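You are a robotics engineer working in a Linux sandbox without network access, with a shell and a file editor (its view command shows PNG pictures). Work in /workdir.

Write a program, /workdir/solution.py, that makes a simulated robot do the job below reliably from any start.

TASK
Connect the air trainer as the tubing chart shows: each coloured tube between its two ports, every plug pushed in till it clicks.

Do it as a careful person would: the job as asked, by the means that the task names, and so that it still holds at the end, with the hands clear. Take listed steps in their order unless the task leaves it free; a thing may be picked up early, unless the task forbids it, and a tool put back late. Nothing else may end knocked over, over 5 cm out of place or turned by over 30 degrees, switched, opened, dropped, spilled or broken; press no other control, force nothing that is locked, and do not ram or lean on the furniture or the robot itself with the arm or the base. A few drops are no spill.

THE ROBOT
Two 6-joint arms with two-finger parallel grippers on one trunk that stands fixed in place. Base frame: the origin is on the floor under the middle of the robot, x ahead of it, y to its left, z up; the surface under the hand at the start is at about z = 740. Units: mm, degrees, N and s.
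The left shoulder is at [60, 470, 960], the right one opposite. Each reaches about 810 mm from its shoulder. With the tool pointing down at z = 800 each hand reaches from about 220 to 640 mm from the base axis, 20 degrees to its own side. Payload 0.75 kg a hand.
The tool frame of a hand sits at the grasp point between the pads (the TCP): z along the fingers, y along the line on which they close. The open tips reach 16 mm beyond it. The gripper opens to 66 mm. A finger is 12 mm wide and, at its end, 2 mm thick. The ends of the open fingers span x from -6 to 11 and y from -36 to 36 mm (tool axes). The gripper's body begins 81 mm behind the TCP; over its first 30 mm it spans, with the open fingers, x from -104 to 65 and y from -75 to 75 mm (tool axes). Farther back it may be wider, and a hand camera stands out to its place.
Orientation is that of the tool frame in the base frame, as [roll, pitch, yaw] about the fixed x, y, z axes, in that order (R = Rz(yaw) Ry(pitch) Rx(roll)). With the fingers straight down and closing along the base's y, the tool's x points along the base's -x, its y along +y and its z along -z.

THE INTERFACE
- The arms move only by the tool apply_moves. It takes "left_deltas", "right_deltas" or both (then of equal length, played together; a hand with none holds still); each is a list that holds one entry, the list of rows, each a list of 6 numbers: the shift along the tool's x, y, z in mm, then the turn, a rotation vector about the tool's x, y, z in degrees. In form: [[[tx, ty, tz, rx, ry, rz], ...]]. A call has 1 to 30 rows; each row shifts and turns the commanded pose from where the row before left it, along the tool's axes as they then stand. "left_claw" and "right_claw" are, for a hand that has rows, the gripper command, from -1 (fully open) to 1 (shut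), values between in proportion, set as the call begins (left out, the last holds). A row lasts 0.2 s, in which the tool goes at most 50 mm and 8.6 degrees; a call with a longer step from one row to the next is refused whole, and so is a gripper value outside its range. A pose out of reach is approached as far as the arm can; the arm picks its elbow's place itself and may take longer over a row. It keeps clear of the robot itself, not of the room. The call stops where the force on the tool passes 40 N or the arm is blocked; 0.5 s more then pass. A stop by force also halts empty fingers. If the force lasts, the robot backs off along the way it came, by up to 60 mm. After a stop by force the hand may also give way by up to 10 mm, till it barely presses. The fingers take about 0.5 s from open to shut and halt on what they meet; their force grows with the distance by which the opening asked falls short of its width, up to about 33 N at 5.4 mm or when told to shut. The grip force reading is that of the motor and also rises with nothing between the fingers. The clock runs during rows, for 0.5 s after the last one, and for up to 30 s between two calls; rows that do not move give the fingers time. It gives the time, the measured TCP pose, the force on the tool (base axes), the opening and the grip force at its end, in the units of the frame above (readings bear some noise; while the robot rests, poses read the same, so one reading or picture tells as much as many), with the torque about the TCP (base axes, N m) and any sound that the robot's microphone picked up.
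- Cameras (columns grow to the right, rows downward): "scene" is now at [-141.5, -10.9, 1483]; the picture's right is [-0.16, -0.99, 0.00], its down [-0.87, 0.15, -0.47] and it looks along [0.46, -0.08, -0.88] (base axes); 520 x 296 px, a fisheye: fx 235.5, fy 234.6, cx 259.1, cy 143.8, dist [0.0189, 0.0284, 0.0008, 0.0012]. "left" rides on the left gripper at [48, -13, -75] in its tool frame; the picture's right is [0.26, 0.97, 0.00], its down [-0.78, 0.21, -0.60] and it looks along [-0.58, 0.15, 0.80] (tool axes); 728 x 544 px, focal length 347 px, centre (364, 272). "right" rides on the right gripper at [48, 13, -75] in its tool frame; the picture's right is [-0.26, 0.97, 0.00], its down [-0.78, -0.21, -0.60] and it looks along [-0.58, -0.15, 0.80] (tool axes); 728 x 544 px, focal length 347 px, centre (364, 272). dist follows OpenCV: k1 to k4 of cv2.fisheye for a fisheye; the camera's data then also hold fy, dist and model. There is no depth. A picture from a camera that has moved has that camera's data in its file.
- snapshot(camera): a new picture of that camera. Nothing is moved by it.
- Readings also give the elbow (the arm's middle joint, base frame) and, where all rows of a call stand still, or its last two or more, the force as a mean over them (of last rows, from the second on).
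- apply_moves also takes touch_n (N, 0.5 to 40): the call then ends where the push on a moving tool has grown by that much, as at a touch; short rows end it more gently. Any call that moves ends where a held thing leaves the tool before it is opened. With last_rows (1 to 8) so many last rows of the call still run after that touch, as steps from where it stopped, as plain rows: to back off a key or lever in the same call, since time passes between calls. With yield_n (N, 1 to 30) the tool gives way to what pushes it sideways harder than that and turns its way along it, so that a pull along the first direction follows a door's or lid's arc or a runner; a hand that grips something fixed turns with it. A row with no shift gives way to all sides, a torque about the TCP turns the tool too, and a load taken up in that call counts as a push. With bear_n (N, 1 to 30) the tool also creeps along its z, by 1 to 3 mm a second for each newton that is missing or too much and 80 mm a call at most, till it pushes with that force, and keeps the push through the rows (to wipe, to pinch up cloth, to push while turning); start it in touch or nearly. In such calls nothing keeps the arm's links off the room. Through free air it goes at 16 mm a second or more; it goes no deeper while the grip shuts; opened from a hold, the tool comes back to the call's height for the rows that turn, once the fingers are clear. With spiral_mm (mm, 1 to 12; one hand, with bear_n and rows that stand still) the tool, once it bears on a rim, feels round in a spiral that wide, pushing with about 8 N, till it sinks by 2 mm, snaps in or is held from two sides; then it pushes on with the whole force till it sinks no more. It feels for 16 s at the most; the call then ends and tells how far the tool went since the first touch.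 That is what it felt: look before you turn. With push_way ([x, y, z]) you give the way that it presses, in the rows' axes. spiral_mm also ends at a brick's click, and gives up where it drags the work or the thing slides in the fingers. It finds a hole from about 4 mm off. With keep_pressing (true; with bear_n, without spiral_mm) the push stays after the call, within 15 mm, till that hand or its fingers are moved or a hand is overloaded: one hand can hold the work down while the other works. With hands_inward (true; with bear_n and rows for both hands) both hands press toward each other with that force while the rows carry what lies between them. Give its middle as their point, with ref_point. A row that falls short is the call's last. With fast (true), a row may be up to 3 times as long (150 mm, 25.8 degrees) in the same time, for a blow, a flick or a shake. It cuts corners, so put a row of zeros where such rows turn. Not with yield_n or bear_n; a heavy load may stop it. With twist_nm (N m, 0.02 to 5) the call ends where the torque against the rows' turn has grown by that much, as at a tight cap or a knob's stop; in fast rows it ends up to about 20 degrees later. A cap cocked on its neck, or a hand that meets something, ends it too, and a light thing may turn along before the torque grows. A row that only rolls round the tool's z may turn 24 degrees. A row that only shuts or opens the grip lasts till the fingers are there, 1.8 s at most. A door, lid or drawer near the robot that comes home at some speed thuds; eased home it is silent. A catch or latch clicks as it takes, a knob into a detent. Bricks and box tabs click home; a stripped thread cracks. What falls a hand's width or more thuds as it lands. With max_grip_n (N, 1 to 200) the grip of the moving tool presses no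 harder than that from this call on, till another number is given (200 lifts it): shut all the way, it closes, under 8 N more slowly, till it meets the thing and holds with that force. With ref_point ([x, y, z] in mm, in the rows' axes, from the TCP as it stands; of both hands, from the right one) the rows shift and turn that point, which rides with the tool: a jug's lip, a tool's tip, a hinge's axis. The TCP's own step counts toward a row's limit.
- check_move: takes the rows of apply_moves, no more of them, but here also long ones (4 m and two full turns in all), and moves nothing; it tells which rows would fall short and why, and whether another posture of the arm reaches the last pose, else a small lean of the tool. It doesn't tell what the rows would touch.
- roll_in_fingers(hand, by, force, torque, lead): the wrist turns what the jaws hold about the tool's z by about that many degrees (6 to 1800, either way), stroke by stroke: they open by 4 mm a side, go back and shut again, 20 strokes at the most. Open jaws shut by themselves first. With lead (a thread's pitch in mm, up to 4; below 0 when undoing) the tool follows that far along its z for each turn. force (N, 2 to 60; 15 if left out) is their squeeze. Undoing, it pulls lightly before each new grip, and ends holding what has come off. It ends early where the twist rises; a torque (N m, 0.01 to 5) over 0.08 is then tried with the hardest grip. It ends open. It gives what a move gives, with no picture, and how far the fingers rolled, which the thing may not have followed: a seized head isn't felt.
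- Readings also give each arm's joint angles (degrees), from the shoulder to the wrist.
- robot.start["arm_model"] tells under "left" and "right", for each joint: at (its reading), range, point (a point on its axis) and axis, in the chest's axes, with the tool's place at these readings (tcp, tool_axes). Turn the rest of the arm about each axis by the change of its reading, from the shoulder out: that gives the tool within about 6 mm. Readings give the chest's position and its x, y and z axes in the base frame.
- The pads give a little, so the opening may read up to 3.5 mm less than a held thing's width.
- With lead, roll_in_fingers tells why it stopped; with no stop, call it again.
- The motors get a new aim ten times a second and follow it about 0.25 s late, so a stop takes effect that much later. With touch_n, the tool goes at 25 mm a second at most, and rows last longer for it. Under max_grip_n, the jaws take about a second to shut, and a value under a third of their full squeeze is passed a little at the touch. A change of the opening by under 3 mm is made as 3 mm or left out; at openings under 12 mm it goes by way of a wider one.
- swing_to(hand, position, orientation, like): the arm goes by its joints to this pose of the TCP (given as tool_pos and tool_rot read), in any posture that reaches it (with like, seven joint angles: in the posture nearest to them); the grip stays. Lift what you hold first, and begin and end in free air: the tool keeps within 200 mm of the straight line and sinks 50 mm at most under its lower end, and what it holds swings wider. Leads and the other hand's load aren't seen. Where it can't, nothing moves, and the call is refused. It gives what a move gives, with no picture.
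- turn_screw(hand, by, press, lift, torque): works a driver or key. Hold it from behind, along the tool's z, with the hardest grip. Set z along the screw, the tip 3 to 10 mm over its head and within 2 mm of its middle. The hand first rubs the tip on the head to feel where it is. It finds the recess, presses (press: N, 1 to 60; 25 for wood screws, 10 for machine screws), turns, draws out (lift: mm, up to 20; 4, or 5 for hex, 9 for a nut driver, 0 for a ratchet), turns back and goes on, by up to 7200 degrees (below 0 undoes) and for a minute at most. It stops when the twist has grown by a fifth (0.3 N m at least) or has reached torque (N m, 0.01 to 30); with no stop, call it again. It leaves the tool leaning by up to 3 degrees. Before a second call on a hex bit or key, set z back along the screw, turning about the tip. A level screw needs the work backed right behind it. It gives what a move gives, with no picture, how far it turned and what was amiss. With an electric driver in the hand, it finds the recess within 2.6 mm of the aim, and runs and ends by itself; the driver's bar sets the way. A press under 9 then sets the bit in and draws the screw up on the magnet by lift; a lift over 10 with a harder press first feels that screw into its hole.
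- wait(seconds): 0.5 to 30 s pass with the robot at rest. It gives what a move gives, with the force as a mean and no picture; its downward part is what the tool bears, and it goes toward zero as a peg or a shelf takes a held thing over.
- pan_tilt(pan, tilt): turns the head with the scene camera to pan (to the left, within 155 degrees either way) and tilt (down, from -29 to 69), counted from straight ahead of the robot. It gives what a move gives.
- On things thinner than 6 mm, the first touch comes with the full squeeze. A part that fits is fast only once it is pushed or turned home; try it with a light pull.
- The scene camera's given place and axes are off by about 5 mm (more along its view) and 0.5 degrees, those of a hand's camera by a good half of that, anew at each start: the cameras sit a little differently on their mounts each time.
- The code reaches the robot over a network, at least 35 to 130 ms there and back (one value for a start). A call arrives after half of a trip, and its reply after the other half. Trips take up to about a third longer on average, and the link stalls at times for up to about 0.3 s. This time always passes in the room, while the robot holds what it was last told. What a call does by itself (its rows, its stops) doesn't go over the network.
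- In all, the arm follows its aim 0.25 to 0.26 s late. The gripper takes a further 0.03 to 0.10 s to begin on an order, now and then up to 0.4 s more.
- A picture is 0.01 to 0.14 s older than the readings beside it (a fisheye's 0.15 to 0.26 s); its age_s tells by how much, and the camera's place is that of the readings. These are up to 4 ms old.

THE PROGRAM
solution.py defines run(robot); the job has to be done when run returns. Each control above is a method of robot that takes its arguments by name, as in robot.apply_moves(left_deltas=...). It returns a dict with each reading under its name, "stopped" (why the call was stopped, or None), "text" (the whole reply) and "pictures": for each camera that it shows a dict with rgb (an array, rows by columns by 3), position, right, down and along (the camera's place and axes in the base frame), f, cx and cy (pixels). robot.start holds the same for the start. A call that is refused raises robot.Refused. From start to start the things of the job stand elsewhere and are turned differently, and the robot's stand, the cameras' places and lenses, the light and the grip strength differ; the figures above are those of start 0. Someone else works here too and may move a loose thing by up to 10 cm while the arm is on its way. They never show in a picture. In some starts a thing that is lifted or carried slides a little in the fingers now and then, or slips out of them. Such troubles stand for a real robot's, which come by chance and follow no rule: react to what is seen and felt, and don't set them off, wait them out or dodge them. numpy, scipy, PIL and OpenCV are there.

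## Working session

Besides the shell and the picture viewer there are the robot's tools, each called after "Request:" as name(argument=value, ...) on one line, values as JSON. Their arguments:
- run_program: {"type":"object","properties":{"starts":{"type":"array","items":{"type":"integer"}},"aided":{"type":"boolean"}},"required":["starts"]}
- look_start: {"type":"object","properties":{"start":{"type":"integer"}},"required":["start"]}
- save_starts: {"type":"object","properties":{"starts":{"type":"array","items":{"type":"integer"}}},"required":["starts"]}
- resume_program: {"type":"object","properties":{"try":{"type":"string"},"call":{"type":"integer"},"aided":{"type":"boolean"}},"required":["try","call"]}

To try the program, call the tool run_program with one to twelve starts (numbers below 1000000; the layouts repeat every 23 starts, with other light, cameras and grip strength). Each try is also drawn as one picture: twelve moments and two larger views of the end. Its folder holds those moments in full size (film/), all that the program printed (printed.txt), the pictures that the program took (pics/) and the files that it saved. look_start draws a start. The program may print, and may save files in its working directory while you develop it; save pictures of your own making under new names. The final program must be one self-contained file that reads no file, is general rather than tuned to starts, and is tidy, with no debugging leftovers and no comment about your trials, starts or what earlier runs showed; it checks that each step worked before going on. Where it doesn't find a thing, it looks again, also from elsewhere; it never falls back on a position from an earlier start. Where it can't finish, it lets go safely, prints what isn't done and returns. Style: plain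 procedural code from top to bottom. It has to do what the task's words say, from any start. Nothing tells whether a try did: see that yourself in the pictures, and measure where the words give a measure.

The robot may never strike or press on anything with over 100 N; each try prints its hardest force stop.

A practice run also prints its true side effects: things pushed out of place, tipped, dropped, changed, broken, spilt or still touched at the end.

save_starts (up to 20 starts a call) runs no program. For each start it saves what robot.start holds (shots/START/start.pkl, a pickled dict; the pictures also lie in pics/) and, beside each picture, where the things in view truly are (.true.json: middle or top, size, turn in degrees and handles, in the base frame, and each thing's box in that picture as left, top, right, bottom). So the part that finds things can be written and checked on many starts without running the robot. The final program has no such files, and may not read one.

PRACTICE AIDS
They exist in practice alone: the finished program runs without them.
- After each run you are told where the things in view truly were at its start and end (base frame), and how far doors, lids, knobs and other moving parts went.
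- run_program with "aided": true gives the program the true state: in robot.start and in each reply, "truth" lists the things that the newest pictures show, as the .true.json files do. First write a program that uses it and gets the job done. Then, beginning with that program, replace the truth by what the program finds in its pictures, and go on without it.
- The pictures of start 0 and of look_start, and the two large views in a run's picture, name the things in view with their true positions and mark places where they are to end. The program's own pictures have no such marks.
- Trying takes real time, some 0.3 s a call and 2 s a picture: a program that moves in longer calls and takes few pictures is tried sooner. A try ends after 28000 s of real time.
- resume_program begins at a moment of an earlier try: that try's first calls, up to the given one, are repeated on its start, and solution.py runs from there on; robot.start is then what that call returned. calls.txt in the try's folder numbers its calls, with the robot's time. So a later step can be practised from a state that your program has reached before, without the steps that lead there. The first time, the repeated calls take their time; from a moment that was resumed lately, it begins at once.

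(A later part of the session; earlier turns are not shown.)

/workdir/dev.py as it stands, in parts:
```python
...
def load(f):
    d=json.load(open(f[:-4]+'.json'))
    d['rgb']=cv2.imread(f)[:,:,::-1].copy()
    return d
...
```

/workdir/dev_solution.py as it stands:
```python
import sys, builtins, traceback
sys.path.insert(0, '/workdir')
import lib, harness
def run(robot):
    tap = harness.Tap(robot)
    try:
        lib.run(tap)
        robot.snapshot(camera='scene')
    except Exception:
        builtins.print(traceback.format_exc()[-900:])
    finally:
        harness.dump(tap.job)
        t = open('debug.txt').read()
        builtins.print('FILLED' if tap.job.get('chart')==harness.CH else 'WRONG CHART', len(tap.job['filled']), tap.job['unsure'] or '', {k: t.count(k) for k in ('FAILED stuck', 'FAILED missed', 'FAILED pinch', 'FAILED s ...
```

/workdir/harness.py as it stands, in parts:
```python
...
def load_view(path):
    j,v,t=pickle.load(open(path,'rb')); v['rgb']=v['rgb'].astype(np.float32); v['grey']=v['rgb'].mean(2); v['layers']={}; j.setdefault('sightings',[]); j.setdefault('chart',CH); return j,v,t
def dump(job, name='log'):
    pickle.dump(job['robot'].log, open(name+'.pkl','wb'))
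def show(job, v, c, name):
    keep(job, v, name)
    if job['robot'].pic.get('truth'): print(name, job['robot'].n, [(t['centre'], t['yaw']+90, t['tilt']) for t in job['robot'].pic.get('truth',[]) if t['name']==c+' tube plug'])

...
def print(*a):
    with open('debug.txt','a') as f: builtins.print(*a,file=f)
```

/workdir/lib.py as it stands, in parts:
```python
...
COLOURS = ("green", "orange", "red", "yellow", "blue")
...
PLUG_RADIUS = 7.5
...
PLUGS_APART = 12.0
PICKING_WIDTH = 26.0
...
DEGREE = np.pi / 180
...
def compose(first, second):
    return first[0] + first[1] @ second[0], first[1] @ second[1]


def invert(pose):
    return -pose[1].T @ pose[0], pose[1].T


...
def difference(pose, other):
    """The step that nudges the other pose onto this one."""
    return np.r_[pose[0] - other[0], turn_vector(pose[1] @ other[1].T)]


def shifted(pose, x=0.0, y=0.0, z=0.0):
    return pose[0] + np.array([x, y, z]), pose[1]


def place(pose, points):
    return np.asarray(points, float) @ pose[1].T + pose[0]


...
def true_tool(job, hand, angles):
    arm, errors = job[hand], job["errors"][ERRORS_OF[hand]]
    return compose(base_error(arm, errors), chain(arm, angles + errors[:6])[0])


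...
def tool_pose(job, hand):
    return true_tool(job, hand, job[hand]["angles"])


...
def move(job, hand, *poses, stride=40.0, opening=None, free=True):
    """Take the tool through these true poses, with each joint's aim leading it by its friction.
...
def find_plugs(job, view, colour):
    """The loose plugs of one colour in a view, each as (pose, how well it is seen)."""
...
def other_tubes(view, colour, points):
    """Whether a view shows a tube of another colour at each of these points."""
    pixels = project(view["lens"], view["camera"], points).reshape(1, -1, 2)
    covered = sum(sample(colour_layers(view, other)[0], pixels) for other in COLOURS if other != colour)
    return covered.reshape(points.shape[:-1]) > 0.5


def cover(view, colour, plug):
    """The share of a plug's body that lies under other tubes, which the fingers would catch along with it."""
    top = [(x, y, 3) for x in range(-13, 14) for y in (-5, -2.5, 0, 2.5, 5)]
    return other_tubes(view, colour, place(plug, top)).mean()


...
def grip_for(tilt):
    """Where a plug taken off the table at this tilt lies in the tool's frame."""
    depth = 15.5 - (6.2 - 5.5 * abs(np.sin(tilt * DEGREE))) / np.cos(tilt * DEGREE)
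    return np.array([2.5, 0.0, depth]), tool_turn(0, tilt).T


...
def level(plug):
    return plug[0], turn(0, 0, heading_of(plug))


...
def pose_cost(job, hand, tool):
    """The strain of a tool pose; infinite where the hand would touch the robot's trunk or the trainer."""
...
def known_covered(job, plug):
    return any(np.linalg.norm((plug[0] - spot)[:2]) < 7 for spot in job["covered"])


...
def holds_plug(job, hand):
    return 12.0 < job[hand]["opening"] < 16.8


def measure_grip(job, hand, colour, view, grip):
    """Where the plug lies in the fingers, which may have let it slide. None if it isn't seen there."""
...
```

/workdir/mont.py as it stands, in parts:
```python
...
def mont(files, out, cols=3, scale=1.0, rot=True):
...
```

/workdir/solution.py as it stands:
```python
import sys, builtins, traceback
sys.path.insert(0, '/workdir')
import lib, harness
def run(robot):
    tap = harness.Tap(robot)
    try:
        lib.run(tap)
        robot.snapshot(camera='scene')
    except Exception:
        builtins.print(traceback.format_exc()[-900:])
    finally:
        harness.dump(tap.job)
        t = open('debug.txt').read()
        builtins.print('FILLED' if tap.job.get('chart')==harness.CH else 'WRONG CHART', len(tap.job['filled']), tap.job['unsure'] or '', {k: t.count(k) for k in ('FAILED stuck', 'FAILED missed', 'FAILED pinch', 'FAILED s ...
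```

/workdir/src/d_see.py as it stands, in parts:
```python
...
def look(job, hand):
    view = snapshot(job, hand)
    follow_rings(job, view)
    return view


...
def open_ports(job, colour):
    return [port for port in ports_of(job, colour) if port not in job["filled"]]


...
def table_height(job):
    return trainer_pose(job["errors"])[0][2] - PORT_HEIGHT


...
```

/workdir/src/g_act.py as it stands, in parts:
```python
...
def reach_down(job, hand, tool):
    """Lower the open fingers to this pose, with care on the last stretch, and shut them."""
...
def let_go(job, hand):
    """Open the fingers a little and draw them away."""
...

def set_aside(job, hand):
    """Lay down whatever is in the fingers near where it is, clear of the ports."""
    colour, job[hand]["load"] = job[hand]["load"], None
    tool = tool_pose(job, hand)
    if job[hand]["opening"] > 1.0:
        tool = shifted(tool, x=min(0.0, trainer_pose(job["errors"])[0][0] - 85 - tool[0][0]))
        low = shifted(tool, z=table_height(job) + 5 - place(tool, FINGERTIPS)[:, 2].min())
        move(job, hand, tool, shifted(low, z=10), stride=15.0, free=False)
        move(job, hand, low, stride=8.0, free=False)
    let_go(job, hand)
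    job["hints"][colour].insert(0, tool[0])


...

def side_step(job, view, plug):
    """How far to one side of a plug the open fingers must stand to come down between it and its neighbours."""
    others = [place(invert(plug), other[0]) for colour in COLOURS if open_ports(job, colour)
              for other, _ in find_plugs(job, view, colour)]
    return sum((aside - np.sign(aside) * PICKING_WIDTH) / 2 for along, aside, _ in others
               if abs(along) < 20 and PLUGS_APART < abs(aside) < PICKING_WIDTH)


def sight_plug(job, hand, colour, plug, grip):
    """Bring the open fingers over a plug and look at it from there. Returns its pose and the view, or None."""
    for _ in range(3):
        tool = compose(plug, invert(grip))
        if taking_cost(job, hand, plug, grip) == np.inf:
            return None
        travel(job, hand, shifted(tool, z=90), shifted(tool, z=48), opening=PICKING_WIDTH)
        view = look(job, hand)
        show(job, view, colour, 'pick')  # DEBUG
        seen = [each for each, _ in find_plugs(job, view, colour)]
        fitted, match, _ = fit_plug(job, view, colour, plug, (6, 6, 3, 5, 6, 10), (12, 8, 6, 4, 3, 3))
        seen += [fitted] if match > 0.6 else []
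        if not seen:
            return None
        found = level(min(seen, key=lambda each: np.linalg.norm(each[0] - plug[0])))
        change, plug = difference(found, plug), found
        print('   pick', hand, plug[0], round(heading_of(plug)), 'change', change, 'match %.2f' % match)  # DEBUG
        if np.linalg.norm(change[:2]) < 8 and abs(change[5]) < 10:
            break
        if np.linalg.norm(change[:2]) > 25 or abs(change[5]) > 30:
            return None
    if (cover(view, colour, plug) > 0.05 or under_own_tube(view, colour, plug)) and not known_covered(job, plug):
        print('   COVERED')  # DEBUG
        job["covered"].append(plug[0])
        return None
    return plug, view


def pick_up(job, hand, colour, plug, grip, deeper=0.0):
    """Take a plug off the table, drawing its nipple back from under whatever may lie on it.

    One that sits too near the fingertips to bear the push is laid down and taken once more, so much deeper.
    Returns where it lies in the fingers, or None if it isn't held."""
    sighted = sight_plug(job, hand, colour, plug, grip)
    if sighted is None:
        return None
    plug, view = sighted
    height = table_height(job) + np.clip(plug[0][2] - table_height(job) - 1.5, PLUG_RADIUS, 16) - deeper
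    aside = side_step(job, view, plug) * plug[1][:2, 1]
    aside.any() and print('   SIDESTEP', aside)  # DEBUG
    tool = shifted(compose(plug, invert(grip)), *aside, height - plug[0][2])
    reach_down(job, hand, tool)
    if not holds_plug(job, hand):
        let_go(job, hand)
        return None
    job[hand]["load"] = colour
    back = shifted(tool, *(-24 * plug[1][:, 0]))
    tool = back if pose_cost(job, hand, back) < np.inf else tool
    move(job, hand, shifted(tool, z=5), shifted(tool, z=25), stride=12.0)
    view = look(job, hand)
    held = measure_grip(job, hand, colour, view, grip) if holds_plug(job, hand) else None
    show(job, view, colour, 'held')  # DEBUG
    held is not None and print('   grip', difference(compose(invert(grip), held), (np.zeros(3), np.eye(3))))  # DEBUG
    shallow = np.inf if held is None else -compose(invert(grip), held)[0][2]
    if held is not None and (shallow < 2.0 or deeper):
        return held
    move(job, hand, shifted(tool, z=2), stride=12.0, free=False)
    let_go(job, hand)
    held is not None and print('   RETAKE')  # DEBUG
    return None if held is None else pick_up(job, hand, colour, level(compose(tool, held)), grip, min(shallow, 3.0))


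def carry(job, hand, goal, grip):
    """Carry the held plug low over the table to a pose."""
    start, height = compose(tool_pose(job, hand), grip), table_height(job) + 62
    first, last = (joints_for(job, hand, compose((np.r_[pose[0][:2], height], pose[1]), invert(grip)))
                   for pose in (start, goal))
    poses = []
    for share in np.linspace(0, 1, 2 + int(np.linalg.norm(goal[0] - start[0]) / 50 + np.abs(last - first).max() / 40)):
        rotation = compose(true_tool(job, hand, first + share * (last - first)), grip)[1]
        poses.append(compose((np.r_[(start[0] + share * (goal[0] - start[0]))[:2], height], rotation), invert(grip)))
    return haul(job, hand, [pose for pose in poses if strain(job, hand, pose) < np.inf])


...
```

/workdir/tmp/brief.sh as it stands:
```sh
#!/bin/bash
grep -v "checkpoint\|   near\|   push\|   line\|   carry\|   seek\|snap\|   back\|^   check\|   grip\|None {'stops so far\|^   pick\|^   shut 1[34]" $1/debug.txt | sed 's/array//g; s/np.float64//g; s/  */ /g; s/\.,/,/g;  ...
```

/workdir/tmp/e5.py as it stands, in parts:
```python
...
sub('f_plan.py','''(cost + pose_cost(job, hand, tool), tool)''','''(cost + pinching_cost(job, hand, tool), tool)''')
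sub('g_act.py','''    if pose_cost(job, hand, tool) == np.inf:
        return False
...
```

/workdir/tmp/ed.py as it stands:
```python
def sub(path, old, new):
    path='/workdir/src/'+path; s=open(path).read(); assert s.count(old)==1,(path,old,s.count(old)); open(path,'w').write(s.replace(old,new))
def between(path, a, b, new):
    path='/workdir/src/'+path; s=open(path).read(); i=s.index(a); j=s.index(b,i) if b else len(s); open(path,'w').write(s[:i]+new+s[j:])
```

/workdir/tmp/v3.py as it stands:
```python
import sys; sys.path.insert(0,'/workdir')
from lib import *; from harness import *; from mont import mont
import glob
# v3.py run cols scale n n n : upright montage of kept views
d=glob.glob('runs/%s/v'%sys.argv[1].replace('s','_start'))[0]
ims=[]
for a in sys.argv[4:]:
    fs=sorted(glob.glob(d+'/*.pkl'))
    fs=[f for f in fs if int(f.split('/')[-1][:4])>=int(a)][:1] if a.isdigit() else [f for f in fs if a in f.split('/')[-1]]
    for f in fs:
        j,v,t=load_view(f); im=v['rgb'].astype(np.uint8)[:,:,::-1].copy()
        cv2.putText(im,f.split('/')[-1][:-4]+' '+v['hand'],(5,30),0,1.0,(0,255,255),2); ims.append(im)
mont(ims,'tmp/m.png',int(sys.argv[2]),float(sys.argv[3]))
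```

View /workdir/tmp/m.png

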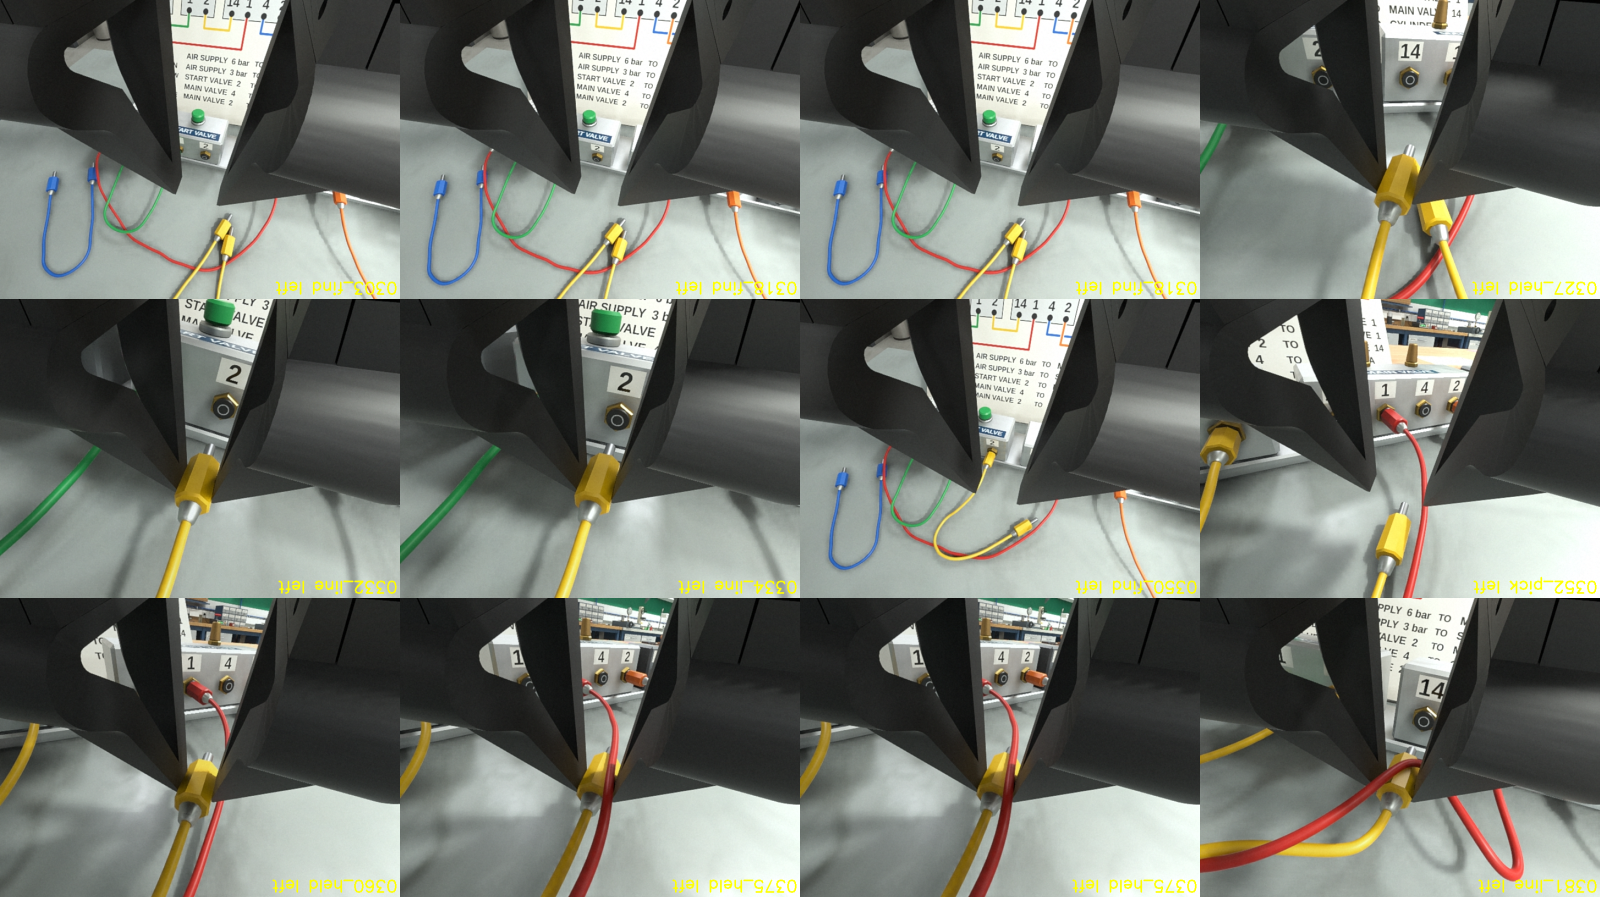

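```bash
cd /workdir && cat > tmp/heldcover.py <<'E'
import glob,sys,builtins,re,pickle
sys.path.insert(0,'/workdir')
from lib import *; from harness import *
from multiprocessing import Pool
def one(f):
    j,v,t=load_view(f); hand=v['hand']; colour=j[hand]['load']
    if colour is None or not holds_plug(j,hand): return None
    tool=true_tool(j,hand,v['angles']); tilt=np.arcsin(np.hypot(*tool[1][:2,2]))/DEGREE
    g=measure_grip(j,hand,colour,v,grip_for(tilt))
    if g is None: return (f,colour,None)
    return (f,colour,cover(v,colour,compose(tool,g)))
if __name__=='__main__':
    cv2.setNumThreads(1)
    fs=sorted(glob.glob('runs/04[147]_*/v/*held.pkl'))
    with Pool(2) as p: r=[x for x in p.map(one,fs) if x]
    pickle.dump(r,open('tmp/heldcover.pkl','wb'))
    builtins.print(len(r))
    for f,c,x in r:
        if x is None or x>0.005: builtins.print(f,c,x)
E
OMP_NUM_THREADS=1 python3 tmp/heldcover.py
```

```text
389
runs/041_start49/v/0117_held.pkl orange 0.037037037037037035
runs/041_start51/v/0124_held.pkl orange 0.1037037037037037
runs/041_start54/v/0096_held.pkl green None
runs/041_start57/v/0542_held.pkl blue None
runs/044_start59/v/0339_held.pkl yellow 0.35555555555555557
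runs/044_start65/v/0123_held.pkl orange 0.014814814814814815
runs/044_start67/v/0090_held.pkl green None
runs/044_start68/v/0170_held.pkl orange 0.1037037037037037
runs/047_start74/v/0131_held.pkl orange 0.037037037037037035
runs/047_start82/v/0375_held.pkl yellow 0.3333333333333333
```

```bash
cd /workdir && python3 - <<'E'
import sys; sys.path.insert(0,'/workdir')
from lib import *; from harness import *; from mont import mont
fs='041_start51/v/0124_held 044_start68/v/0170_held 041_start49/v/0117_held 044_start59/v/0339_held 047_start82/v/0365_pick 047_start82/v/0367_pick'.split()
import glob
fs.append([f for f in sorted(glob.glob('runs/044_start59/v/*pick.pkl')) if int(f.split('/')[-1][:4])<339][-1][5:-4])
fs.append('047_start82/v/0352_pick')
ims=[]
for f in fs:
    j,v,t=load_view('runs/'+f+'.pkl'); im=v['rgb'].astype(np.uint8)[::-1,::-1,::-1][150:,164:564].copy(); cv2.putText(im,f,(5,20),0,0.6,(0,255,255),2); ims.append(im)
mont(ims,'tmp/m.png',4,1.0)
E
```

```text
(no output)
```

View /workdir/tmp/m.png

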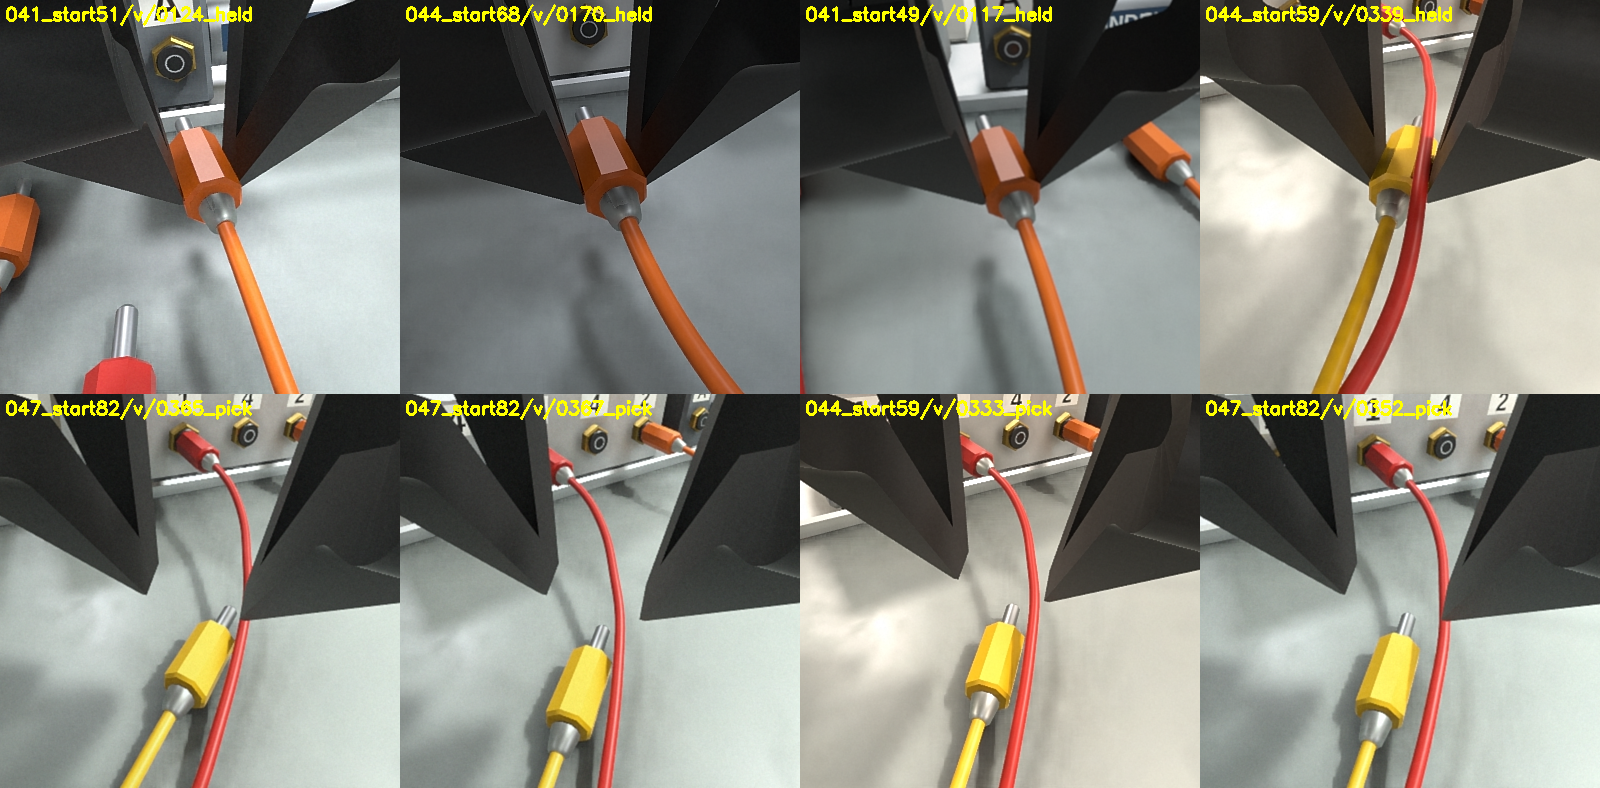

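```bash
cd /workdir && cat > tmp/along.py <<'E'
import glob,sys,builtins,re,pickle
sys.path.insert(0,'/workdir')
from lib import *; from harness import *
from multiprocessing import Pool
def one(f):
    d=f.split('/v/')[0]; n=int(f.split('/')[-1][:4])
    colour=None
    for line in open(d+'/debug.txt'):
        m=re.match(r'(\w+) call (\d+)',line)
        if m and int(m.group(2))<=n: colour=m.group(1)
    j,v,t=load_view(f); hand=v['hand']
    tool=true_tool(j,hand,v['angles'])
    ps=[level(p) for p,_ in find_plugs(j,v,colour)]
    if not ps: return None
    p=min(ps,key=lambda p:np.linalg.norm(p[0]-tool[0]+[0,0,48]))
    prof=other_tubes(v,colour,place(p,[[(x,y,0) for x in range(-8,9,2)] for y in range(-20,21)])).mean(axis=1)
    return f,colour,prof,cover(v,colour,p)
if __name__=='__main__':
    cv2.setNumThreads(1)
    fs=sorted(glob.glob('runs/04[147]_*/v/*pick.pkl'))
    with Pool(2) as p: r=[x for x in p.map(one,fs) if x]
    pickle.dump(r,open('tmp/along.pkl','wb'))
    builtins.print(len(r))
    for f,c,prof,cv in r:
        if max(prof[4:12].mean(),prof[29:37].mean())>0.1: builtins.print(f[5:-9],c[:3],''.join('.123456789#'[int(round(x*10))] for x in prof),'%.2f'%cv)
E
OMP_NUM_THREADS=1 python3 tmp/along.py; python3 - <<'E'
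import glob,re,numpy as np
dev={}
for f in sorted(glob.glob('/workdir/runs/04[47]_*/debug.txt')):
    for line in open(f):
        m=re.match(r'   check (\[.*?\]) (\{.*\})',line)
        if m:
            ports,d=eval(m.group(1)),eval(m.group(2)); home=[x for x in d.values() if x and x>9]
            ref=np.median(home) if len(home)>2 else 14.7
            for p in ports:
                if d[p]: dev.setdefault(p,[]).append(d[p]-ref)
for p in sorted(dev): x=np.array(dev[p]); print(p,len(x),'mean %.2f sd %.2f'%(x.mean(),x.std()),np.sort(x)[:4].round(1))
E
```

```text
395
041_start47/v/0370 yel ............................18#6......... 0.00
041_start49/v/0194 ora ...............................37###73... 0.00
041_start49/v/0731 blu ..............................11236677663 0.00
041_start54/v/0089 gre ...136798642............................. 0.00
041_start54/v/0344 yel ...............................1122233333 0.00
041_start55/v/0301 yel .............................223343333333 0.00
041_start55/v/0303 yel ............................1122334333333 0.00
041_start56/v/0305 yel ..13679976321............................ 0.00
041_start56/v/0652 blu 66664322................................. 0.00
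041_start57/v/0424 yel .....279##74............................. 0.00
041_start57/v/0535 blu ....8####8............................... 0.00
041_start57/v/0549 blu 9###73................................... 0.00
041_start73/v/0215 ora .................................11266642 0.00
044_start59/v/0333 yel .......####73............................ 0.00
044_start63/v/0321 yel .............................34799742.... 0.00
044_start63/v/0334 yel ................................134689763 0.00
044_start64/v/0388 blu 666466443221............................. 0.01
044_start65/v/0045 gre ................................124679976 0.00
044_start65/v/0079 gre .............................233434334343 0.00
044_start67/v/0084 gre .122344667642............................ 0.00
044_start67/v/0098 gre 111111111111............................. 0.00
044_start67/v/0420 blu .............................3443321..... 0.00
044_start68/v/0399 blu 76644321................................. 0.00
047_start74/v/0346 yel .....149###61............................ 0.00
047_start74/v/0359 yel .......1####8............................ 0.00
047_start76/v/0401 blu ..........1111111111122222222333333333233 0.20
047_start77/v/0087 gre ....347997421............................ 0.00
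047_start78/v/0415 blu 233333333333................1433221...... 0.00
047_start78/v/0481 blu 7887431.................................. 0.00
047_start78/v/0521 blu .....2368#9742........................... 0.00
047_start78/v/0532 blu ....19###6............................... 0.00
047_start80/v/0323 yel 11122233343322212222222222222333333332333 0.13
047_start80/v/0349 yel ......2379#93............................ 0.00
047_start81/v/0491 blu ..................................2346777 0.00
047_start82/v/0352 yel ...#####................................. 0.00
047_start82/v/0365 yel ......49##941............................ 0.00
047_start82/v/0367 yel .....17###721............................ 0.00
047_start85/v/0399 blu 343444434343............................. 0.00
0 24 mean -0.35 sd 0.16 [-0.6 -0.6 -0.6 -0.5]
1 24 mean 0.09 sd 0.11 [-0.1 -0.1 -0.   0. ]
2 24 mean 0.15 sd 0.09 [-0.1  0.   0.   0.1]
3 24 mean -0.08 sd 0.11 [-0.4 -0.2 -0.2 -0.2]
4 25 mean -0.42 sd 0.33 [-1.2 -1.1 -0.9 -0.8]
5 24 mean -0.18 sd 0.25 [-0.9 -0.7 -0.3 -0.3]
6 24 mean 0.93 sd 0.56 [0.3 0.4 0.4 0.5]
7 24 mean 0.10 sd 0.18 [-0.5 -0.1 -0.  -0. ]
8 24 mean 0.28 sd 0.14 [0.  0.1 0.1 0.2]
9 24 mean -0.00 sd 0.08 [-0.2 -0.1  0.   0. ]
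```

```bash
cd /workdir && python3 - <<'E'
import sys; sys.path.insert(0,'tmp')
from ed import *
between('g_act.py','def side_step(','def sight_plug(','''def side_step(job, view, colour, plug):
    """How far to one side of a plug the open fingers must stand to come down between it and its neighbours."""
    others = [place(invert(plug), other[0]) for each in COLOURS if open_ports(job, each)
              for other, _ in find_plugs(job, view, each)]
    steps = [(aside - np.sign(aside) * PICKING_WIDTH) / 2 for along, aside, _ in others
             if abs(along) < 20 and PLUGS_APART < abs(aside) < PICKING_WIDTH]
    strips = [[(x, side * y, 0) for x in range(-8, 9, 2) for y in range(9, 17)] for side in (1, -1)]
    left, right = other_tubes(view, colour, place(plug, strips)).mean(axis=1)
    return sum(steps) if steps else np.clip(15 * (right - left), -4.5, 4.5)


''')
between('g_act.py','def pick_up(','def carry(','''def pick_up(job, hand, colour, plug, grip, deeper=0.0):
    """Take a plug off the table, drawing its nipple back from under whatever may lie on it.

    One that comes up with another tube is laid down again. One that sits too near the fingertips to bear the push
    is taken once more, so much deeper. Returns where it lies in the fingers, or None if it isn't held."""
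    sighted = sight_plug(job, hand, colour, plug, grip)
    if sighted is None:
        return None
    plug, view = sighted
    height = table_height(job) + np.clip(plug[0][2] - table_height(job) - 1.5, PLUG_RADIUS, 16) - deeper
    aside = side_step(job, view, colour, plug) * plug[1][:2, 1]
    np.linalg.norm(aside) > 1 and print('   SIDESTEP', aside)  # DEBUG
    tool = shifted(compose(plug, invert(grip)), *aside, height - plug[0][2])
    reach_down(job, hand, tool)
    if not holds_plug(job, hand):
        let_go(job, hand)
        return None
    job[hand]["load"] = colour
    back = shifted(tool, *(-24 * plug[1][:, 0]))
    tool = back if pose_cost(job, hand, back) < np.inf else tool
    move(job, hand, shifted(tool, z=5), shifted(tool, z=25), stride=12.0)
    view = look(job, hand)
    held = measure_grip(job, hand, colour, view, grip) if holds_plug(job, hand) else None
    show(job, view, colour, 'held')  # DEBUG
    if held is None:
        lay_down(job, hand, tool)
        return None
    print('   grip', difference(compose(invert(grip), held), (np.zeros(3), np.eye(3))))  # DEBUG
    laid, shallow = level(compose(tool, held)), -compose(invert(grip), held)[0][2]
    if cover(view, colour, compose(tool_pose(job, hand), held)) > 0.2 and not known_covered(job, plug):
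        print('   CAUGHT')  # DEBUG
        lay_down(job, hand, tool)
        job["covered"].append(laid[0])
        return None
    if shallow < 2.0 or deeper:
        return held
    lay_down(job, hand, tool)
    print('   RETAKE')  # DEBUG
    return pick_up(job, hand, colour, laid, grip, min(shallow, 3.0))


''')
sub('g_act.py','''def set_aside(job, hand):''','''def lay_down(job, hand, tool):
    move(job, hand, shifted(tool, z=2), stride=12.0, free=False)
    let_go(job, hand)


def set_aside(job, hand):''')
E
sed -i "s/'RETAKE', 'CHART')/'RETAKE', 'CAUGHT', 'CHART')/" dev_solution.py; ./build.sh; cat tmp/resume.sh; ls runs/044_start59/c*.pkl runs/047_start78/c*.pkl | tr '\n' ' '; tmp/brief.sh runs/047_start78 | tail -32; tmp/resume.sh runs/047_start82 347
```

```text
#!/bin/bash
# resume.sh run call : make solution.py go on from a checkpoint
cat > /workdir/solution.py <<P
import sys, builtins, traceback
sys.path.insert(0, '/workdir')
import lib, harness
def run(robot):
    job = harness.restore(robot, '/workdir/runs/$1/c$2.pkl')
    job.setdefault('covered', [])
    try:
        ${3:-pass}
        lib.connect_all(job); lib.clear_hands(job)
    except Exception:
        builtins.print(traceback.format_exc()[-900:])
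    finally:
        harness.dump(job)
        builtins.print('FILLED', len(job['filled']), job['unsure'])
P
runs/044_start59/c108.pkl runs/044_start59/c145.pkl runs/044_start59/c177.pkl runs/044_start59/c220.pkl runs/044_start59/c256.pkl runs/044_start59/c292.pkl runs/044_start59/c328.pkl runs/044_start59/c360.pkl runs/044_start59/c37.pkl runs/044_start59/c393.pkl runs/044_start59/c427.pkl runs/044_start59/c458.pkl runs/044_start59/c75.pkl runs/047_start78/c121.pkl runs/047_start78/c155.pkl runs/047_start78/c192.pkl runs/047_start78/c231.pkl runs/047_start78/c264.pkl runs/047_start78/c296.pkl runs/047_start78/c333.pkl runs/047_start78/c365.pkl runs/047_start78/c396.pkl runs/047_start78/c43.pkl runs/047_start78/c448.pkl runs/047_start78/c476.pkl runs/047_start78/c491.pkl runs/047_start78/c516.pkl runs/047_start78/c561.pkl runs/047_start78/c84.pkl green call 87 [[378, 219, 748], -89, 2] [False, 0.0, 2, 'left', 21]
orange call 125 [[ 487, -100, 749], 33, 7, [ 524, -157, 749], 33, 9] [False, 3.2, 7, 'right', 21]
orange call 158 [[ 492, -132, 748], -17, 9] [False, 0.0, 9, 'right', 21]
red call 196 [[418, 162, 753], 21, 0, [471, 23, 751], 21, 5] [False, 0.5, 0, 'left', 21]
red call 234 [[469, 30, 747], -54, 5] [False, 0.6, 5, 'left', 21]
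yellow call 268 [[ 445, -148, 750], 0, 3, [ 448, -215, 751], 1, 4] []
 traced 47 plans 6 crossing 0
 shift right whole 136 [ 305.2 -182.5 743.2] 85 5 cost 0.1 to [480.5 56.8 740.2]
 aside [ 0, -0, 0], 1.0
 shut 2.5 miss [ 0.2 -0.3 0.3 -0.1 -0. 0.2]
yellow call 300 [[448, 99, 748], 2, 3, [450, 34, 750], 11, 4] [False, 0.0, 3, 'left', 21]
yellow call 336 [[450, 35, 750], -60, 4] [False, 0.0, 4, 'left', 21]
blue call 368 [[516, 401, 751], 16, 8, [496, 465, 754], 16, 6] [False, 25.6, 6, 'left', 21]
 traced 47 plans 4 crossing 0
 shift left whole 136 [368.9 379.2 743.1] 125 -35 cost 0.1 to [480.7 28.8 740.1]
 aside [-1.6, -1.2, 0. ], 1.0
 shut 2.2 miss [ 1.1 -1. -0.2 -0. -0.2 -0.1]
blue call 399 [[446, -44, 748], -20, 8, [459, -5, 748], -38, 6] [False, 0.7, 8, 'right', 21]
 RETAKE
blue call 451 [[469, -0, 747], 28, 6] [False, 11.2, 6, 'right', 28]
 RETAKE
 FAILED stuck
blue call 479 [[424, -17, 749], 50, 6] [False, 14.9, 6, 'right', 28]
 FAILED stuck
blue call 494 [[406, -32, 750], 60, 6] [False, 18.4, 6, 'right', 28]
 traced 47 plans 4 crossing 0
 shift right near 64 [ 381.9 -109.8 743.3] 97 -52 cost 0.1 to [481. 25.8 740.3]
 aside [3. , 0.4, 0. ], 1.0
 shut 2.2 miss [ 0.3 -0.1 0.9 0.1 -0.1 0.1]
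blue call 519 [[470, -11, 747], 16, 6] [False, 17.6, 6, 'right', 28]
 RETAKE
All five tubes are connected.
```

```bash
cd /workdir && tmp/resume.sh 047_start82 347
```

```text
(no output)
```

Request:
resume_program(try="047_start82", call=347)

```text
start 82: the program ran to its end; ended at 579 s after 146 calls; force stops 0; side effects: none; picture: runs/048_start82/film.png
truly, at the start (base frame, mm): red link tube middle [259.0, 57.0, 743.0]; red tube plug middle [397.0, 115.0, 747.0], turned -97.0 degrees; red tube plug middle [377.0, -34.0, 747.0], turned -97.0 degrees; green link tube middle [338.0, 198.0, 743.0]; green tube plug middle [402.0, 268.0, 747.0], turned -63.0 degrees; green tube plug middle [433.0, 207.0, 747.0], turned -63.0 degrees; yellow link tube middle [271.0, -262.0, 743.0]; yellow tube plug middle [344.0, -203.0, 747.0], turned -72.0 degrees; yellow tube plug middle [365.0, -267.0, 747.0], turned -72.0 degrees; blue link tube middle [352.0, 311.0, 743.0]; blue tube plug middle [449.0, 333.0, 747.0], turned -57.0 degrees; orange link tube middle [363.0, -104.0, 743.0]; orange tube plug middle [449.0, -32.0, 747.0], turned -68.0 degrees; orange tube plug middle [475.0, -95.0, 747.0], turned -68.0 degrees; start valve button middle [567.0, 163.0, 830.0], slid to -0.0 (shut 0.0, open 5.0)
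truly, at the end (base frame, mm): red link tube middle [402.0, 168.0, 757.0]; red tube plug middle [509.0, 322.0, 780.0], turned -90.0 degrees; red tube plug middle [509.0, 13.0, 780.0], turned -90.0 degrees; green link tube middle [422.0, 228.0, 768.0]; green tube plug middle [509.0, 268.0, 780.0], turned -90.0 degrees; green tube plug middle [509.0, 188.0, 780.0], turned -90.0 degrees; yellow link tube middle [422.0, 96.0, 770.0]; yellow tube plug middle [509.0, 137.0, 780.0], turned -90.0 degrees; yellow tube plug middle [509.0, 59.0, 780.0], turned -90.0 degrees; blue link tube middle [418.0, -88.0, 773.0]; blue tube plug middle [510.0, -147.0, 780.0], turned 90.0 degrees; blue tube plug middle [509.0, -33.0, 780.0], turned 90.0 degrees; orange link tube middle [412.0, -166.0, 761.0]; orange tube plug middle [510.0, -79.0, 780.0], turned -90.0 degrees; orange tube plug middle [510.0, -253.0, 780.0], turned -90.0 degrees
truly, parts that move: start valve button slides from 0 (shut) to 5 (open) mm: -0 at the start, -0 to -0 on the way, -0 at the end
FILLED 10 set()
```

```bash
cd /workdir && d=$(ls -d runs/048*); tmp/brief.sh $d | head -20; grep "grip \[" $d/debug.txt; grep "   check" $d/debug.txt; tmp/resume.sh 044_start59 328
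```

```text
yellow call 350 [[421, 46, 746], -44, 4] [False, 0.1, 4, 'left', 21]
 SIDESTEP [3.2 3.2]
blue call 383 [[451, 321, 748], 32, 8, [416, 379, 751], 32, 6] [False, 24.2, 6, 'left', 28]
 traced 33 plans 4 crossing 0
 shift left whole 112 [336.9 255.2 742.5] 12 78 cost 2.9 to [436.9 -41.5 739.5]
 aside [ 0.1, -0.5, 0. ], 3.0
 shut 2.9 miss [ 0.1 -0.8 0.8 -0.1 0. -0.2]
blue call 416 [[423, -40, 746], 22, 8, [359, 31, 747], 34, 6] [False, 0.0, 8, 'right', 21]
blue call 451 [[363, 24, 745], 78, 6] [False, 0.4, 6, 'right', 21]
   grip [ 1.   0.1  0.9 -0.3  1.6 -0. ]
   grip [ 0.4  0.6  0.3  0.5 -1.1  0.5]
   grip [-1.5  0.6  0.2  0.3 -0.1  0. ]
   check [0, 1, 2, 3] {0: 14.9, 1: 15.4, 2: 15.3, 3: 14.8, 4: None}
   check [4, 5, 6, 7] {3: 14.8, 4: 14.8, 5: 15.0, 6: 16.6, 7: 15.3, 8: 15.7}
   check [8, 9] {8: 15.6, 9: 15.3, 7: 15.1}
```

Request:
resume_program(try="044_start59", call=328)

```text
start 59: the program ran to its end; ended at 598 s after 163 calls; force stops 0; side effects: none; picture: runs/049_start59/film.png
truly, at the start (base frame, mm): red link tube middle [259.0, 57.0, 743.0]; red tube plug middle [397.0, 115.0, 747.0], turned -97.0 degrees; red tube plug middle [377.0, -34.0, 747.0], turned -97.0 degrees; green link tube middle [338.0, 197.0, 743.0]; green tube plug middle [402.0, 268.0, 747.0], turned -63.0 degrees; green tube plug middle [433.0, 207.0, 747.0], turned -63.0 degrees; yellow link tube middle [271.0, -262.0, 743.0]; yellow tube plug middle [344.0, -203.0, 747.0], turned -72.0 degrees; yellow tube plug middle [365.0, -267.0, 747.0], turned -72.0 degrees; blue link tube middle [352.0, 311.0, 743.0]; blue tube plug middle [413.0, 390.0, 747.0], turned -57.0 degrees; blue tube plug middle [449.0, 333.0, 747.0], turned -57.0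 degrees; orange link tube middle [363.0, -104.0, 743.0]; orange tube plug middle [449.0, -33.0, 747.0], turned -68.0 degrees; orange tube plug middle [475.0, -95.0, 747.0], turned -68.0 degrees; start valve button middle [567.0, 163.0, 830.0], slid to -0.0 (shut 0.0, open 5.0)
truly, at the end (base frame, mm): red link tube middle [402.0, 167.0, 757.0]; red tube plug middle [509.0, 322.0, 780.0], turned -90.0 degrees; red tube plug middle [509.0, 13.0, 780.0], turned -91.0 degrees; green link tube middle [422.0, 228.0, 767.0]; green tube plug middle [509.0, 268.0, 780.0], turned -90.0 degrees; green tube plug middle [509.0, 188.0, 780.0], turned -90.0 degrees; yellow link tube middle [422.0, 97.0, 771.0]; yellow tube plug middle [509.0, 137.0, 780.0], turned -90.0 degrees; yellow tube plug middle [509.0, 59.0, 780.0], turned -90.0 degrees; blue link tube middle [419.0, -87.0, 771.0]; blue tube plug middle [509.0, -147.0, 780.0], turned 90.0 degrees; blue tube plug middle [509.0, -33.0, 780.0], turned 90.0 degrees; orange link tube middle [412.0, -167.0, 761.0]; orange tube plug middle [509.0, -79.0, 780.0], turned -90.0 degrees; orange tube plug middle [509.0, -253.0, 780.0], turned -90.0 degrees
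truly, parts that move: start valve button slides from 0 (shut) to 5 (open) mm: -0 at the start, -0 to -0 on the way, -0 at the end
FILLED 10 set()
```

```bash
cd /workdir && d=$(ls -d runs/049*); tmp/brief.sh $d | head -20; grep "grip \[" $d/debug.txt;  grep "   check" $d/debug.txt; cp dev_solution.py solution.py
```

```text
yellow call 331 [[414, 51, 743], -47, 4] [False, 0.1, 4, 'left', 21]
 SIDESTEP [3.5 2.9]
 RETAKE
 SIDESTEP [3.9 2.2]
blue call 382 [[453, 321, 748], 32, 8, [418, 379, 751], 32, 6] [False, 24.2, 6, 'left', 28]
 traced 33 plans 4 crossing 0
 shift left whole 112 [337.7 256.8 742.6] 8 82 cost 2.9 to [438. -61.6 739.6]
 aside [ 0.1, -1. , 0. ], 3.0
 shut 2.3 miss [-0.4 -0.5 0.7 0.1 0.2 -0.1]
blue call 417 [[421, -49, 747], 21, 8, [352, 20, 747], 34, 6] [False, 0.0, 8, 'right', 21]
blue call 449 [[356, 15, 746], 81, 6] [False, 0.4, 6, 'right', 21]
   grip [ 0.5  0.  -2.   1.   0.6  0.2]
   grip [-1.2  0.1 -1.3 -0.2  0.7  0.9]
   grip [ 0.3 -0.1  1.1  0.2 -0.3 -0.4]
   grip [0.9 0.  1.2 0.4 0.2 0.1]
   check [0, 1, 2, 3] {0: 15.5, 1: 15.9, 2: 15.8, 3: 15.4, 4: None}
   check [4, 5, 6, 7] {3: 14.7, 4: 14.8, 5: 14.6, 6: 15.7, 7: 14.9, 8: 15.3}
   check [8, 9] {8: 15.3, 9: 15.1, 7: 15.0}
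```

```bash
cd /workdir && sed -n 140,235p runs/047_start76/debug.txt | sed 's/array//g; s/np.float64//g; s/  */ /g; s/[()]//g' | cut -c1-120 | grep -v checkpoint; ls runs/047_start76/v | awk -F_ '$1>=395' | tr '\n' ' '
```

```text
 traced 47 plans 4 crossing 0
 traced 47 plans 8 crossing 0
 traced 27 plans 10 crossing 0
 traced 47 plans 14 crossing 0
 shift left whole 112 [197.5 354.6 742.8] 318 -48 cost 12.1 to [433.6 -32.2 739.8]
 aside [-0., -0., 0.], 3.0
 shut 2.2 miss [-0.3 -0.5 1. 0.2 0.1 0.1]
blue call 394 [[351., -96., 750.], -9, 6, [ 396., -128., 748.], -53, 8] [False, 0.5, 6, 'right', 21]
 pick right [350.3 -96.5 748. ] -9 change [-0.4 -0.2 -1.8 0. 0. -0.2] match 0.95
 COVERED
 FAILED stuck
blue call 399 [[350., -96., 747.], 171, 6, [ 395., -128., 748.], -52, 8] [False, 20.0, 8, 'right', 21]
 pick right [ 395.8 -128.3 749. ] -52 change [0.4 0. 1. 0. 0. 0.7] match 0.82
 COVERED
 FAILED stuck
blue call 404 [[350., -96., 747.], 171, 6, [ 396., -128., 748.], -52, 8] [True, 0.8, 6, 'right', 28]
 draw right 16 [ 383.1 -110.1 742.8] -50 cost 9.5 to [ 392.2 -144.4 15. ]
 aside [-0.8, -0.6, -0. ], 13.0
 shut 4.3 miss [-0.4 0.1 0.2 -0. 0.1 -0. ]
blue call 426 [[ 365., -107., 749.], 15, 6, [ 407., -162., 748.], -49, 8] [False, 1.2, 6, 'right', 28]
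 pick right [ 364.1 -106.6 749.4] 15 change [-0.4 0.2 -0.1 0. 0. -0.2] match 0.75
 shut 14.1 miss [ 0.6 1.5 1.1 0.2 -0.1 -0. ]
 grip [ 3. 0.7 3.6 -0.3 -14.5 3.3]
 line -38 True grip change [ 1.3 -0.3 -0.6 0.6 1.6 0.2] tip [-38.3 0.8 -5.9]
 line -24 True grip change [ 0.3 -0.1 -0.3 0.2 -0.5 0.2] tip [-22.6 0.1 -4.3]
 near -2.5 [-3.3 1.4 -0.2] [-5.3 -5.5 1.7]
 near 2.5 [-1.3 2.1 -1. ] [-8.6 -5. 0.7]
 seek 2.0 [-0.6 -1.7 -3.9] [-7.1 -1.3 -0.9]
 line -38 True grip change [ 0.6 -0.2 -0.3 0.8 0.7 -0.1] tip [-38.1 0.4 -6.9]
 line -24 True grip change [ 1. -0.4 -0.9 0.2 -1.3 0.5] tip [-22.1 -0.6 -2.7]
 near -2.5 [-2.5 0. -0.3] [-6.3 -5.7 0.3]
 near 2.5 [ 0.8 0.4 -0.5] [-7.1 -6.7 2.1]
 seek 2.0 [ 1. 0.9 -0.5] [-9.1 -2.5 -0.3]
 seek 3.0 [0.2 2.2 0. ] [-8. -1.3 1.2]
 seek 4.0 [-1.1 -1.8 -3.2] [-11.3 -4. -0.6]
 [call 465] sed its limit at 40 N the readings are from after the stop 
 line -38 True grip change [ 1.3 1.1 4.1 -0.6 -7.5 3.1] tip [-36.8 0.8 -0.3]
 line -24 False grip change [ 0.1 0. -0. 0.9 -0.5 0. ] tip [-21.8 -2.8 -4.1]
 near -2.5 [-2.5 0.4 0.2] [-6.9 -5.8 0.6]
 near 2.5 [-2.2 2.2 -1.8] [-10.1 -6. 1.4]
 seek 2.0 [ 6.7 -8.2 -2.7] [-3.7 1.1 -0.3]
 back 0 [ 6. -7.2 -0. ] [-4. -5.1 -0.1]
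 back 3 [ 2.9 -3.3 -0.8] [ 2. -1.4 -1.4]
 back 5 [-18.1 10.7 -10.5] [ 4.5 5.6 -2.6]
 line -38 True grip change [ 0.3 -0.7 -1.3 0.6 2.6 -3. ] tip [-38.1 -0.2 -9.1]
 line -24 True grip change [ 0.6 -0.2 -0.4 0. 0.8 -0.5] tip [-23.3 -0.6 -3.8]
 near -2.5 [-2.8 -0.3 -1. ] [-5.3 -5.7 0.3]
 near 2.5 [-1.4 2.1 -0.7] [-9.9 -7.5 1.9]
 seek 2.0 [-1.1 -0.7 -4.4] [-5.8 1.3 -2.3]
 check [6] {5: 14.4, 6: 0.0, 7: 14.7}
 FAILED missed
blue call 500 [[480., -70., 747.], -34, 8, [446., -28., 748.], 6, 6] [False, 21.6, 6, 'right', 13]
 traced 43 plans 7 crossing 0
 shift right whole 136 [348.9 -10.6 742.7] 29 61 cost 0.1 to [433.5 -52.4 739.7]
 aside [-1.7, 3.1, -0. ], 45.0
 shut 1.7 miss [ 0. 0. 1. 0.2 -0.2 0. ]
blue call 571 [[380., -9., 746.], -135, 8, [399., 20., 749.], 23, 6] [False, 21.7, 6, 'right', 13]
 traced 7 plans 0 crossing 0
 traced 7 plans 0 crossing 0
 traced 8 plans 0 crossing 0
 traced 7 plans 0 crossing 0
 traced 47 plans 8 crossing 0
 shift right whole 136 [261.3 -33.3 742.7] 74 16 cost 0.1 to [433.4 -52.4 739.7]
 aside [-1. , 0.3, -0. ], 27.0
 shut 0.0 miss [ 0.7 -0.7 0.2 -0.3 -0.4 0. ]
 FAILED pinch
blue call 599 [[376., -10., 746.], 41, 8, [398., 26., 747.], 32, 6] [False, 1.0, 8, 'right', 13]
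 pick right [375. -8.8 748.5] 41 change [-1.3 0.9 2.9 0. 0. -0.1] match 0.96
 shut 13.9 miss [-0.2 0.6 3.3 0. -0.1 -0.2]
 grip [ 0. 0.3 -1.6 0.1 -1.1 -0.1]
 line -38 True grip change [-0.2 0. 0.2 -0.5 0.7 0.2] tip [-38.7 0.3 -4.1]
 line -24 True grip change [-0. 0. -0. -0.2 -0.4 0. ] tip [-24.6 0.4 -4.8]
 near -2.5 [-3.2 1.4 0.3] [-5.2 -2.8 1.6]
 near 2.5 [1.5 0.3 0.4] [-4.2 -4. 1.2]
 seek 2.0 [5.2 0.4 0.1] [-2.7 2.4 -4.3]
 push 10.0 [0. 0.] [ 5.9 0.5 -0. ] [-14.2 -2.2 -5.1] [ 0.3 -0.5 0.1] 0
 push 11.0 [0. 0.] [9.2 0.4 0.8] [-13. -2.6 -7.5] [ 0.4 -0.4 0.1] 0
 push 15.0 [0. 0.] [11.4 0.2 0.4] [-19.6 -3. -5.2] [ 0.3 -0.4 0.1] 0
 [call 628] snap
 push 19.0 [0. 0.] [16.2 0.4 0.3] [-21.8 -2.3 -6.3] [ 0.4 -0.4 0. ] 1
blue call 634 [[396., 21., 747.], 99, 6] [False, 2.0, 6, 'right', 13]
 pick right [395.6 21.4 748.2] 99 change [-0.7 0.9 1.6 0. 0. -0.6] match 1.00
 shut 13.9 miss [ 0.7 0.6 0.3 0.1 -0. -0. ]
 grip [-1.1 0.4 0.6 0. -0. 0.2]
 line -38 True grip change [-0.2 -0. 0.2 -0.3 0.2 0.2] tip [-38.2 -0.3 -2.2]
 line -24 True grip change [-0.1 -0. 0.2 -0.4 0.1 -0.1] tip [-23.8 -1.3 -2.7]
 near -2.5 [-2.5 0.2 -0.3] [-5.5 -5.1 1.5]
 near 2.5 [ 1.9 -0.1 -0.2] [-5.6 -4.4 0.8]
0396_pick.pkl 0399_find.pkl 0401_pick.pkl 0404_find.pkl 0406_trace.pkl 0408_pinch.pkl 0410_pinch.pkl 0424_find.pkl 0426_find.pkl 0428_pick.pkl 0436_held.pkl 0443_line.pkl 0445_line.pkl 0454_line.pkl 0456_line.pkl 0468_line.pkl 0470_line.pkl 0482_line.pkl 0484_line.pkl 0498_check.pkl 0500_find.pkl 0502_trace.pkl 0506_pinch.pkl 0508_pinch.pkl 0526_find.pkl 0528_find.pkl 0530_find.pkl 0532_find.pkl 0535_find.pkl 0537_find.pkl 0540_find.pkl 0542_find.pkl 0544_find.pkl 0547_find.pkl 0550_find.pkl 0553_find.pkl 0555_find.pkl 0557_find.pkl 0560_find.pkl 0562_find.pkl 0564_find.pkl 0567_find.pkl 0569_find.pkl 0571_find.pkl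 0573_trace.pkl 0575_trace.pkl 0577_trace.pkl 0579_trace.pkl 0581_trace.pkl 0586_pinch.pkl 0588_pinch.pkl 0599_find.pkl 0601_pick.pkl 0609_held.pkl 0616_line.pkl 0618_line.pkl 0634_find.pkl 0636_pick.pkl 0643_held.pkl 0650_line.pkl 0652_line.pkl 0668_check.pkl 0670_check.pkl 0673_check.pkl 
```

```bash
cd /workdir && python3 tmp/v3.py 047s76 4 0.55 396 399 426 428 436 443 445 456 468 470 500 526 && python3 - <<'E'
import pickle,numpy as np
log=pickle.load(open('/workdir/runs/047_start76/log.pkl','rb'))
for n,name,kw,r in log:
    if 460<=n<=468: print(n,name,len(kw.get('right_deltas',[[]])[0]),r.get('right_tool_pos'),r.get('right_force'),(r.get('stopped') or '')[:80])
E
```

```text
460 apply_moves 1 [480.6, -36.1, 792.8] [-6.3, -5.7, 0.3] 
461 apply_moves 1 [483.9, -35.6, 792.7] [-7.1, -6.7, 2.1] 
462 apply_moves 14 [484.1, -35.2, 792.8] [-9.1, -2.5, -0.3] 
463 apply_moves 14 [483.3, -33.9, 793.3] [-8.0, -1.3, 1.2] 
464 apply_moves 14 [482.0, -37.5, 790.2] [-11.3, -4.0, -0.6] 
465 apply_moves 16 [481.2, -26.8, 794.8] [0.6, 0.9, 0.3] stopped in row 15 (right hand): the force on the tool passed its limit at 40 N (
466 apply_moves 4 [458.0, -37.6, 789.2] [6.1, 6.4, -2.6] 
467 apply_moves 2 [445.2, -36.7, 784.8] [5.7, 5.2, -2.0] 
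468 snapshot 0 None None 
```

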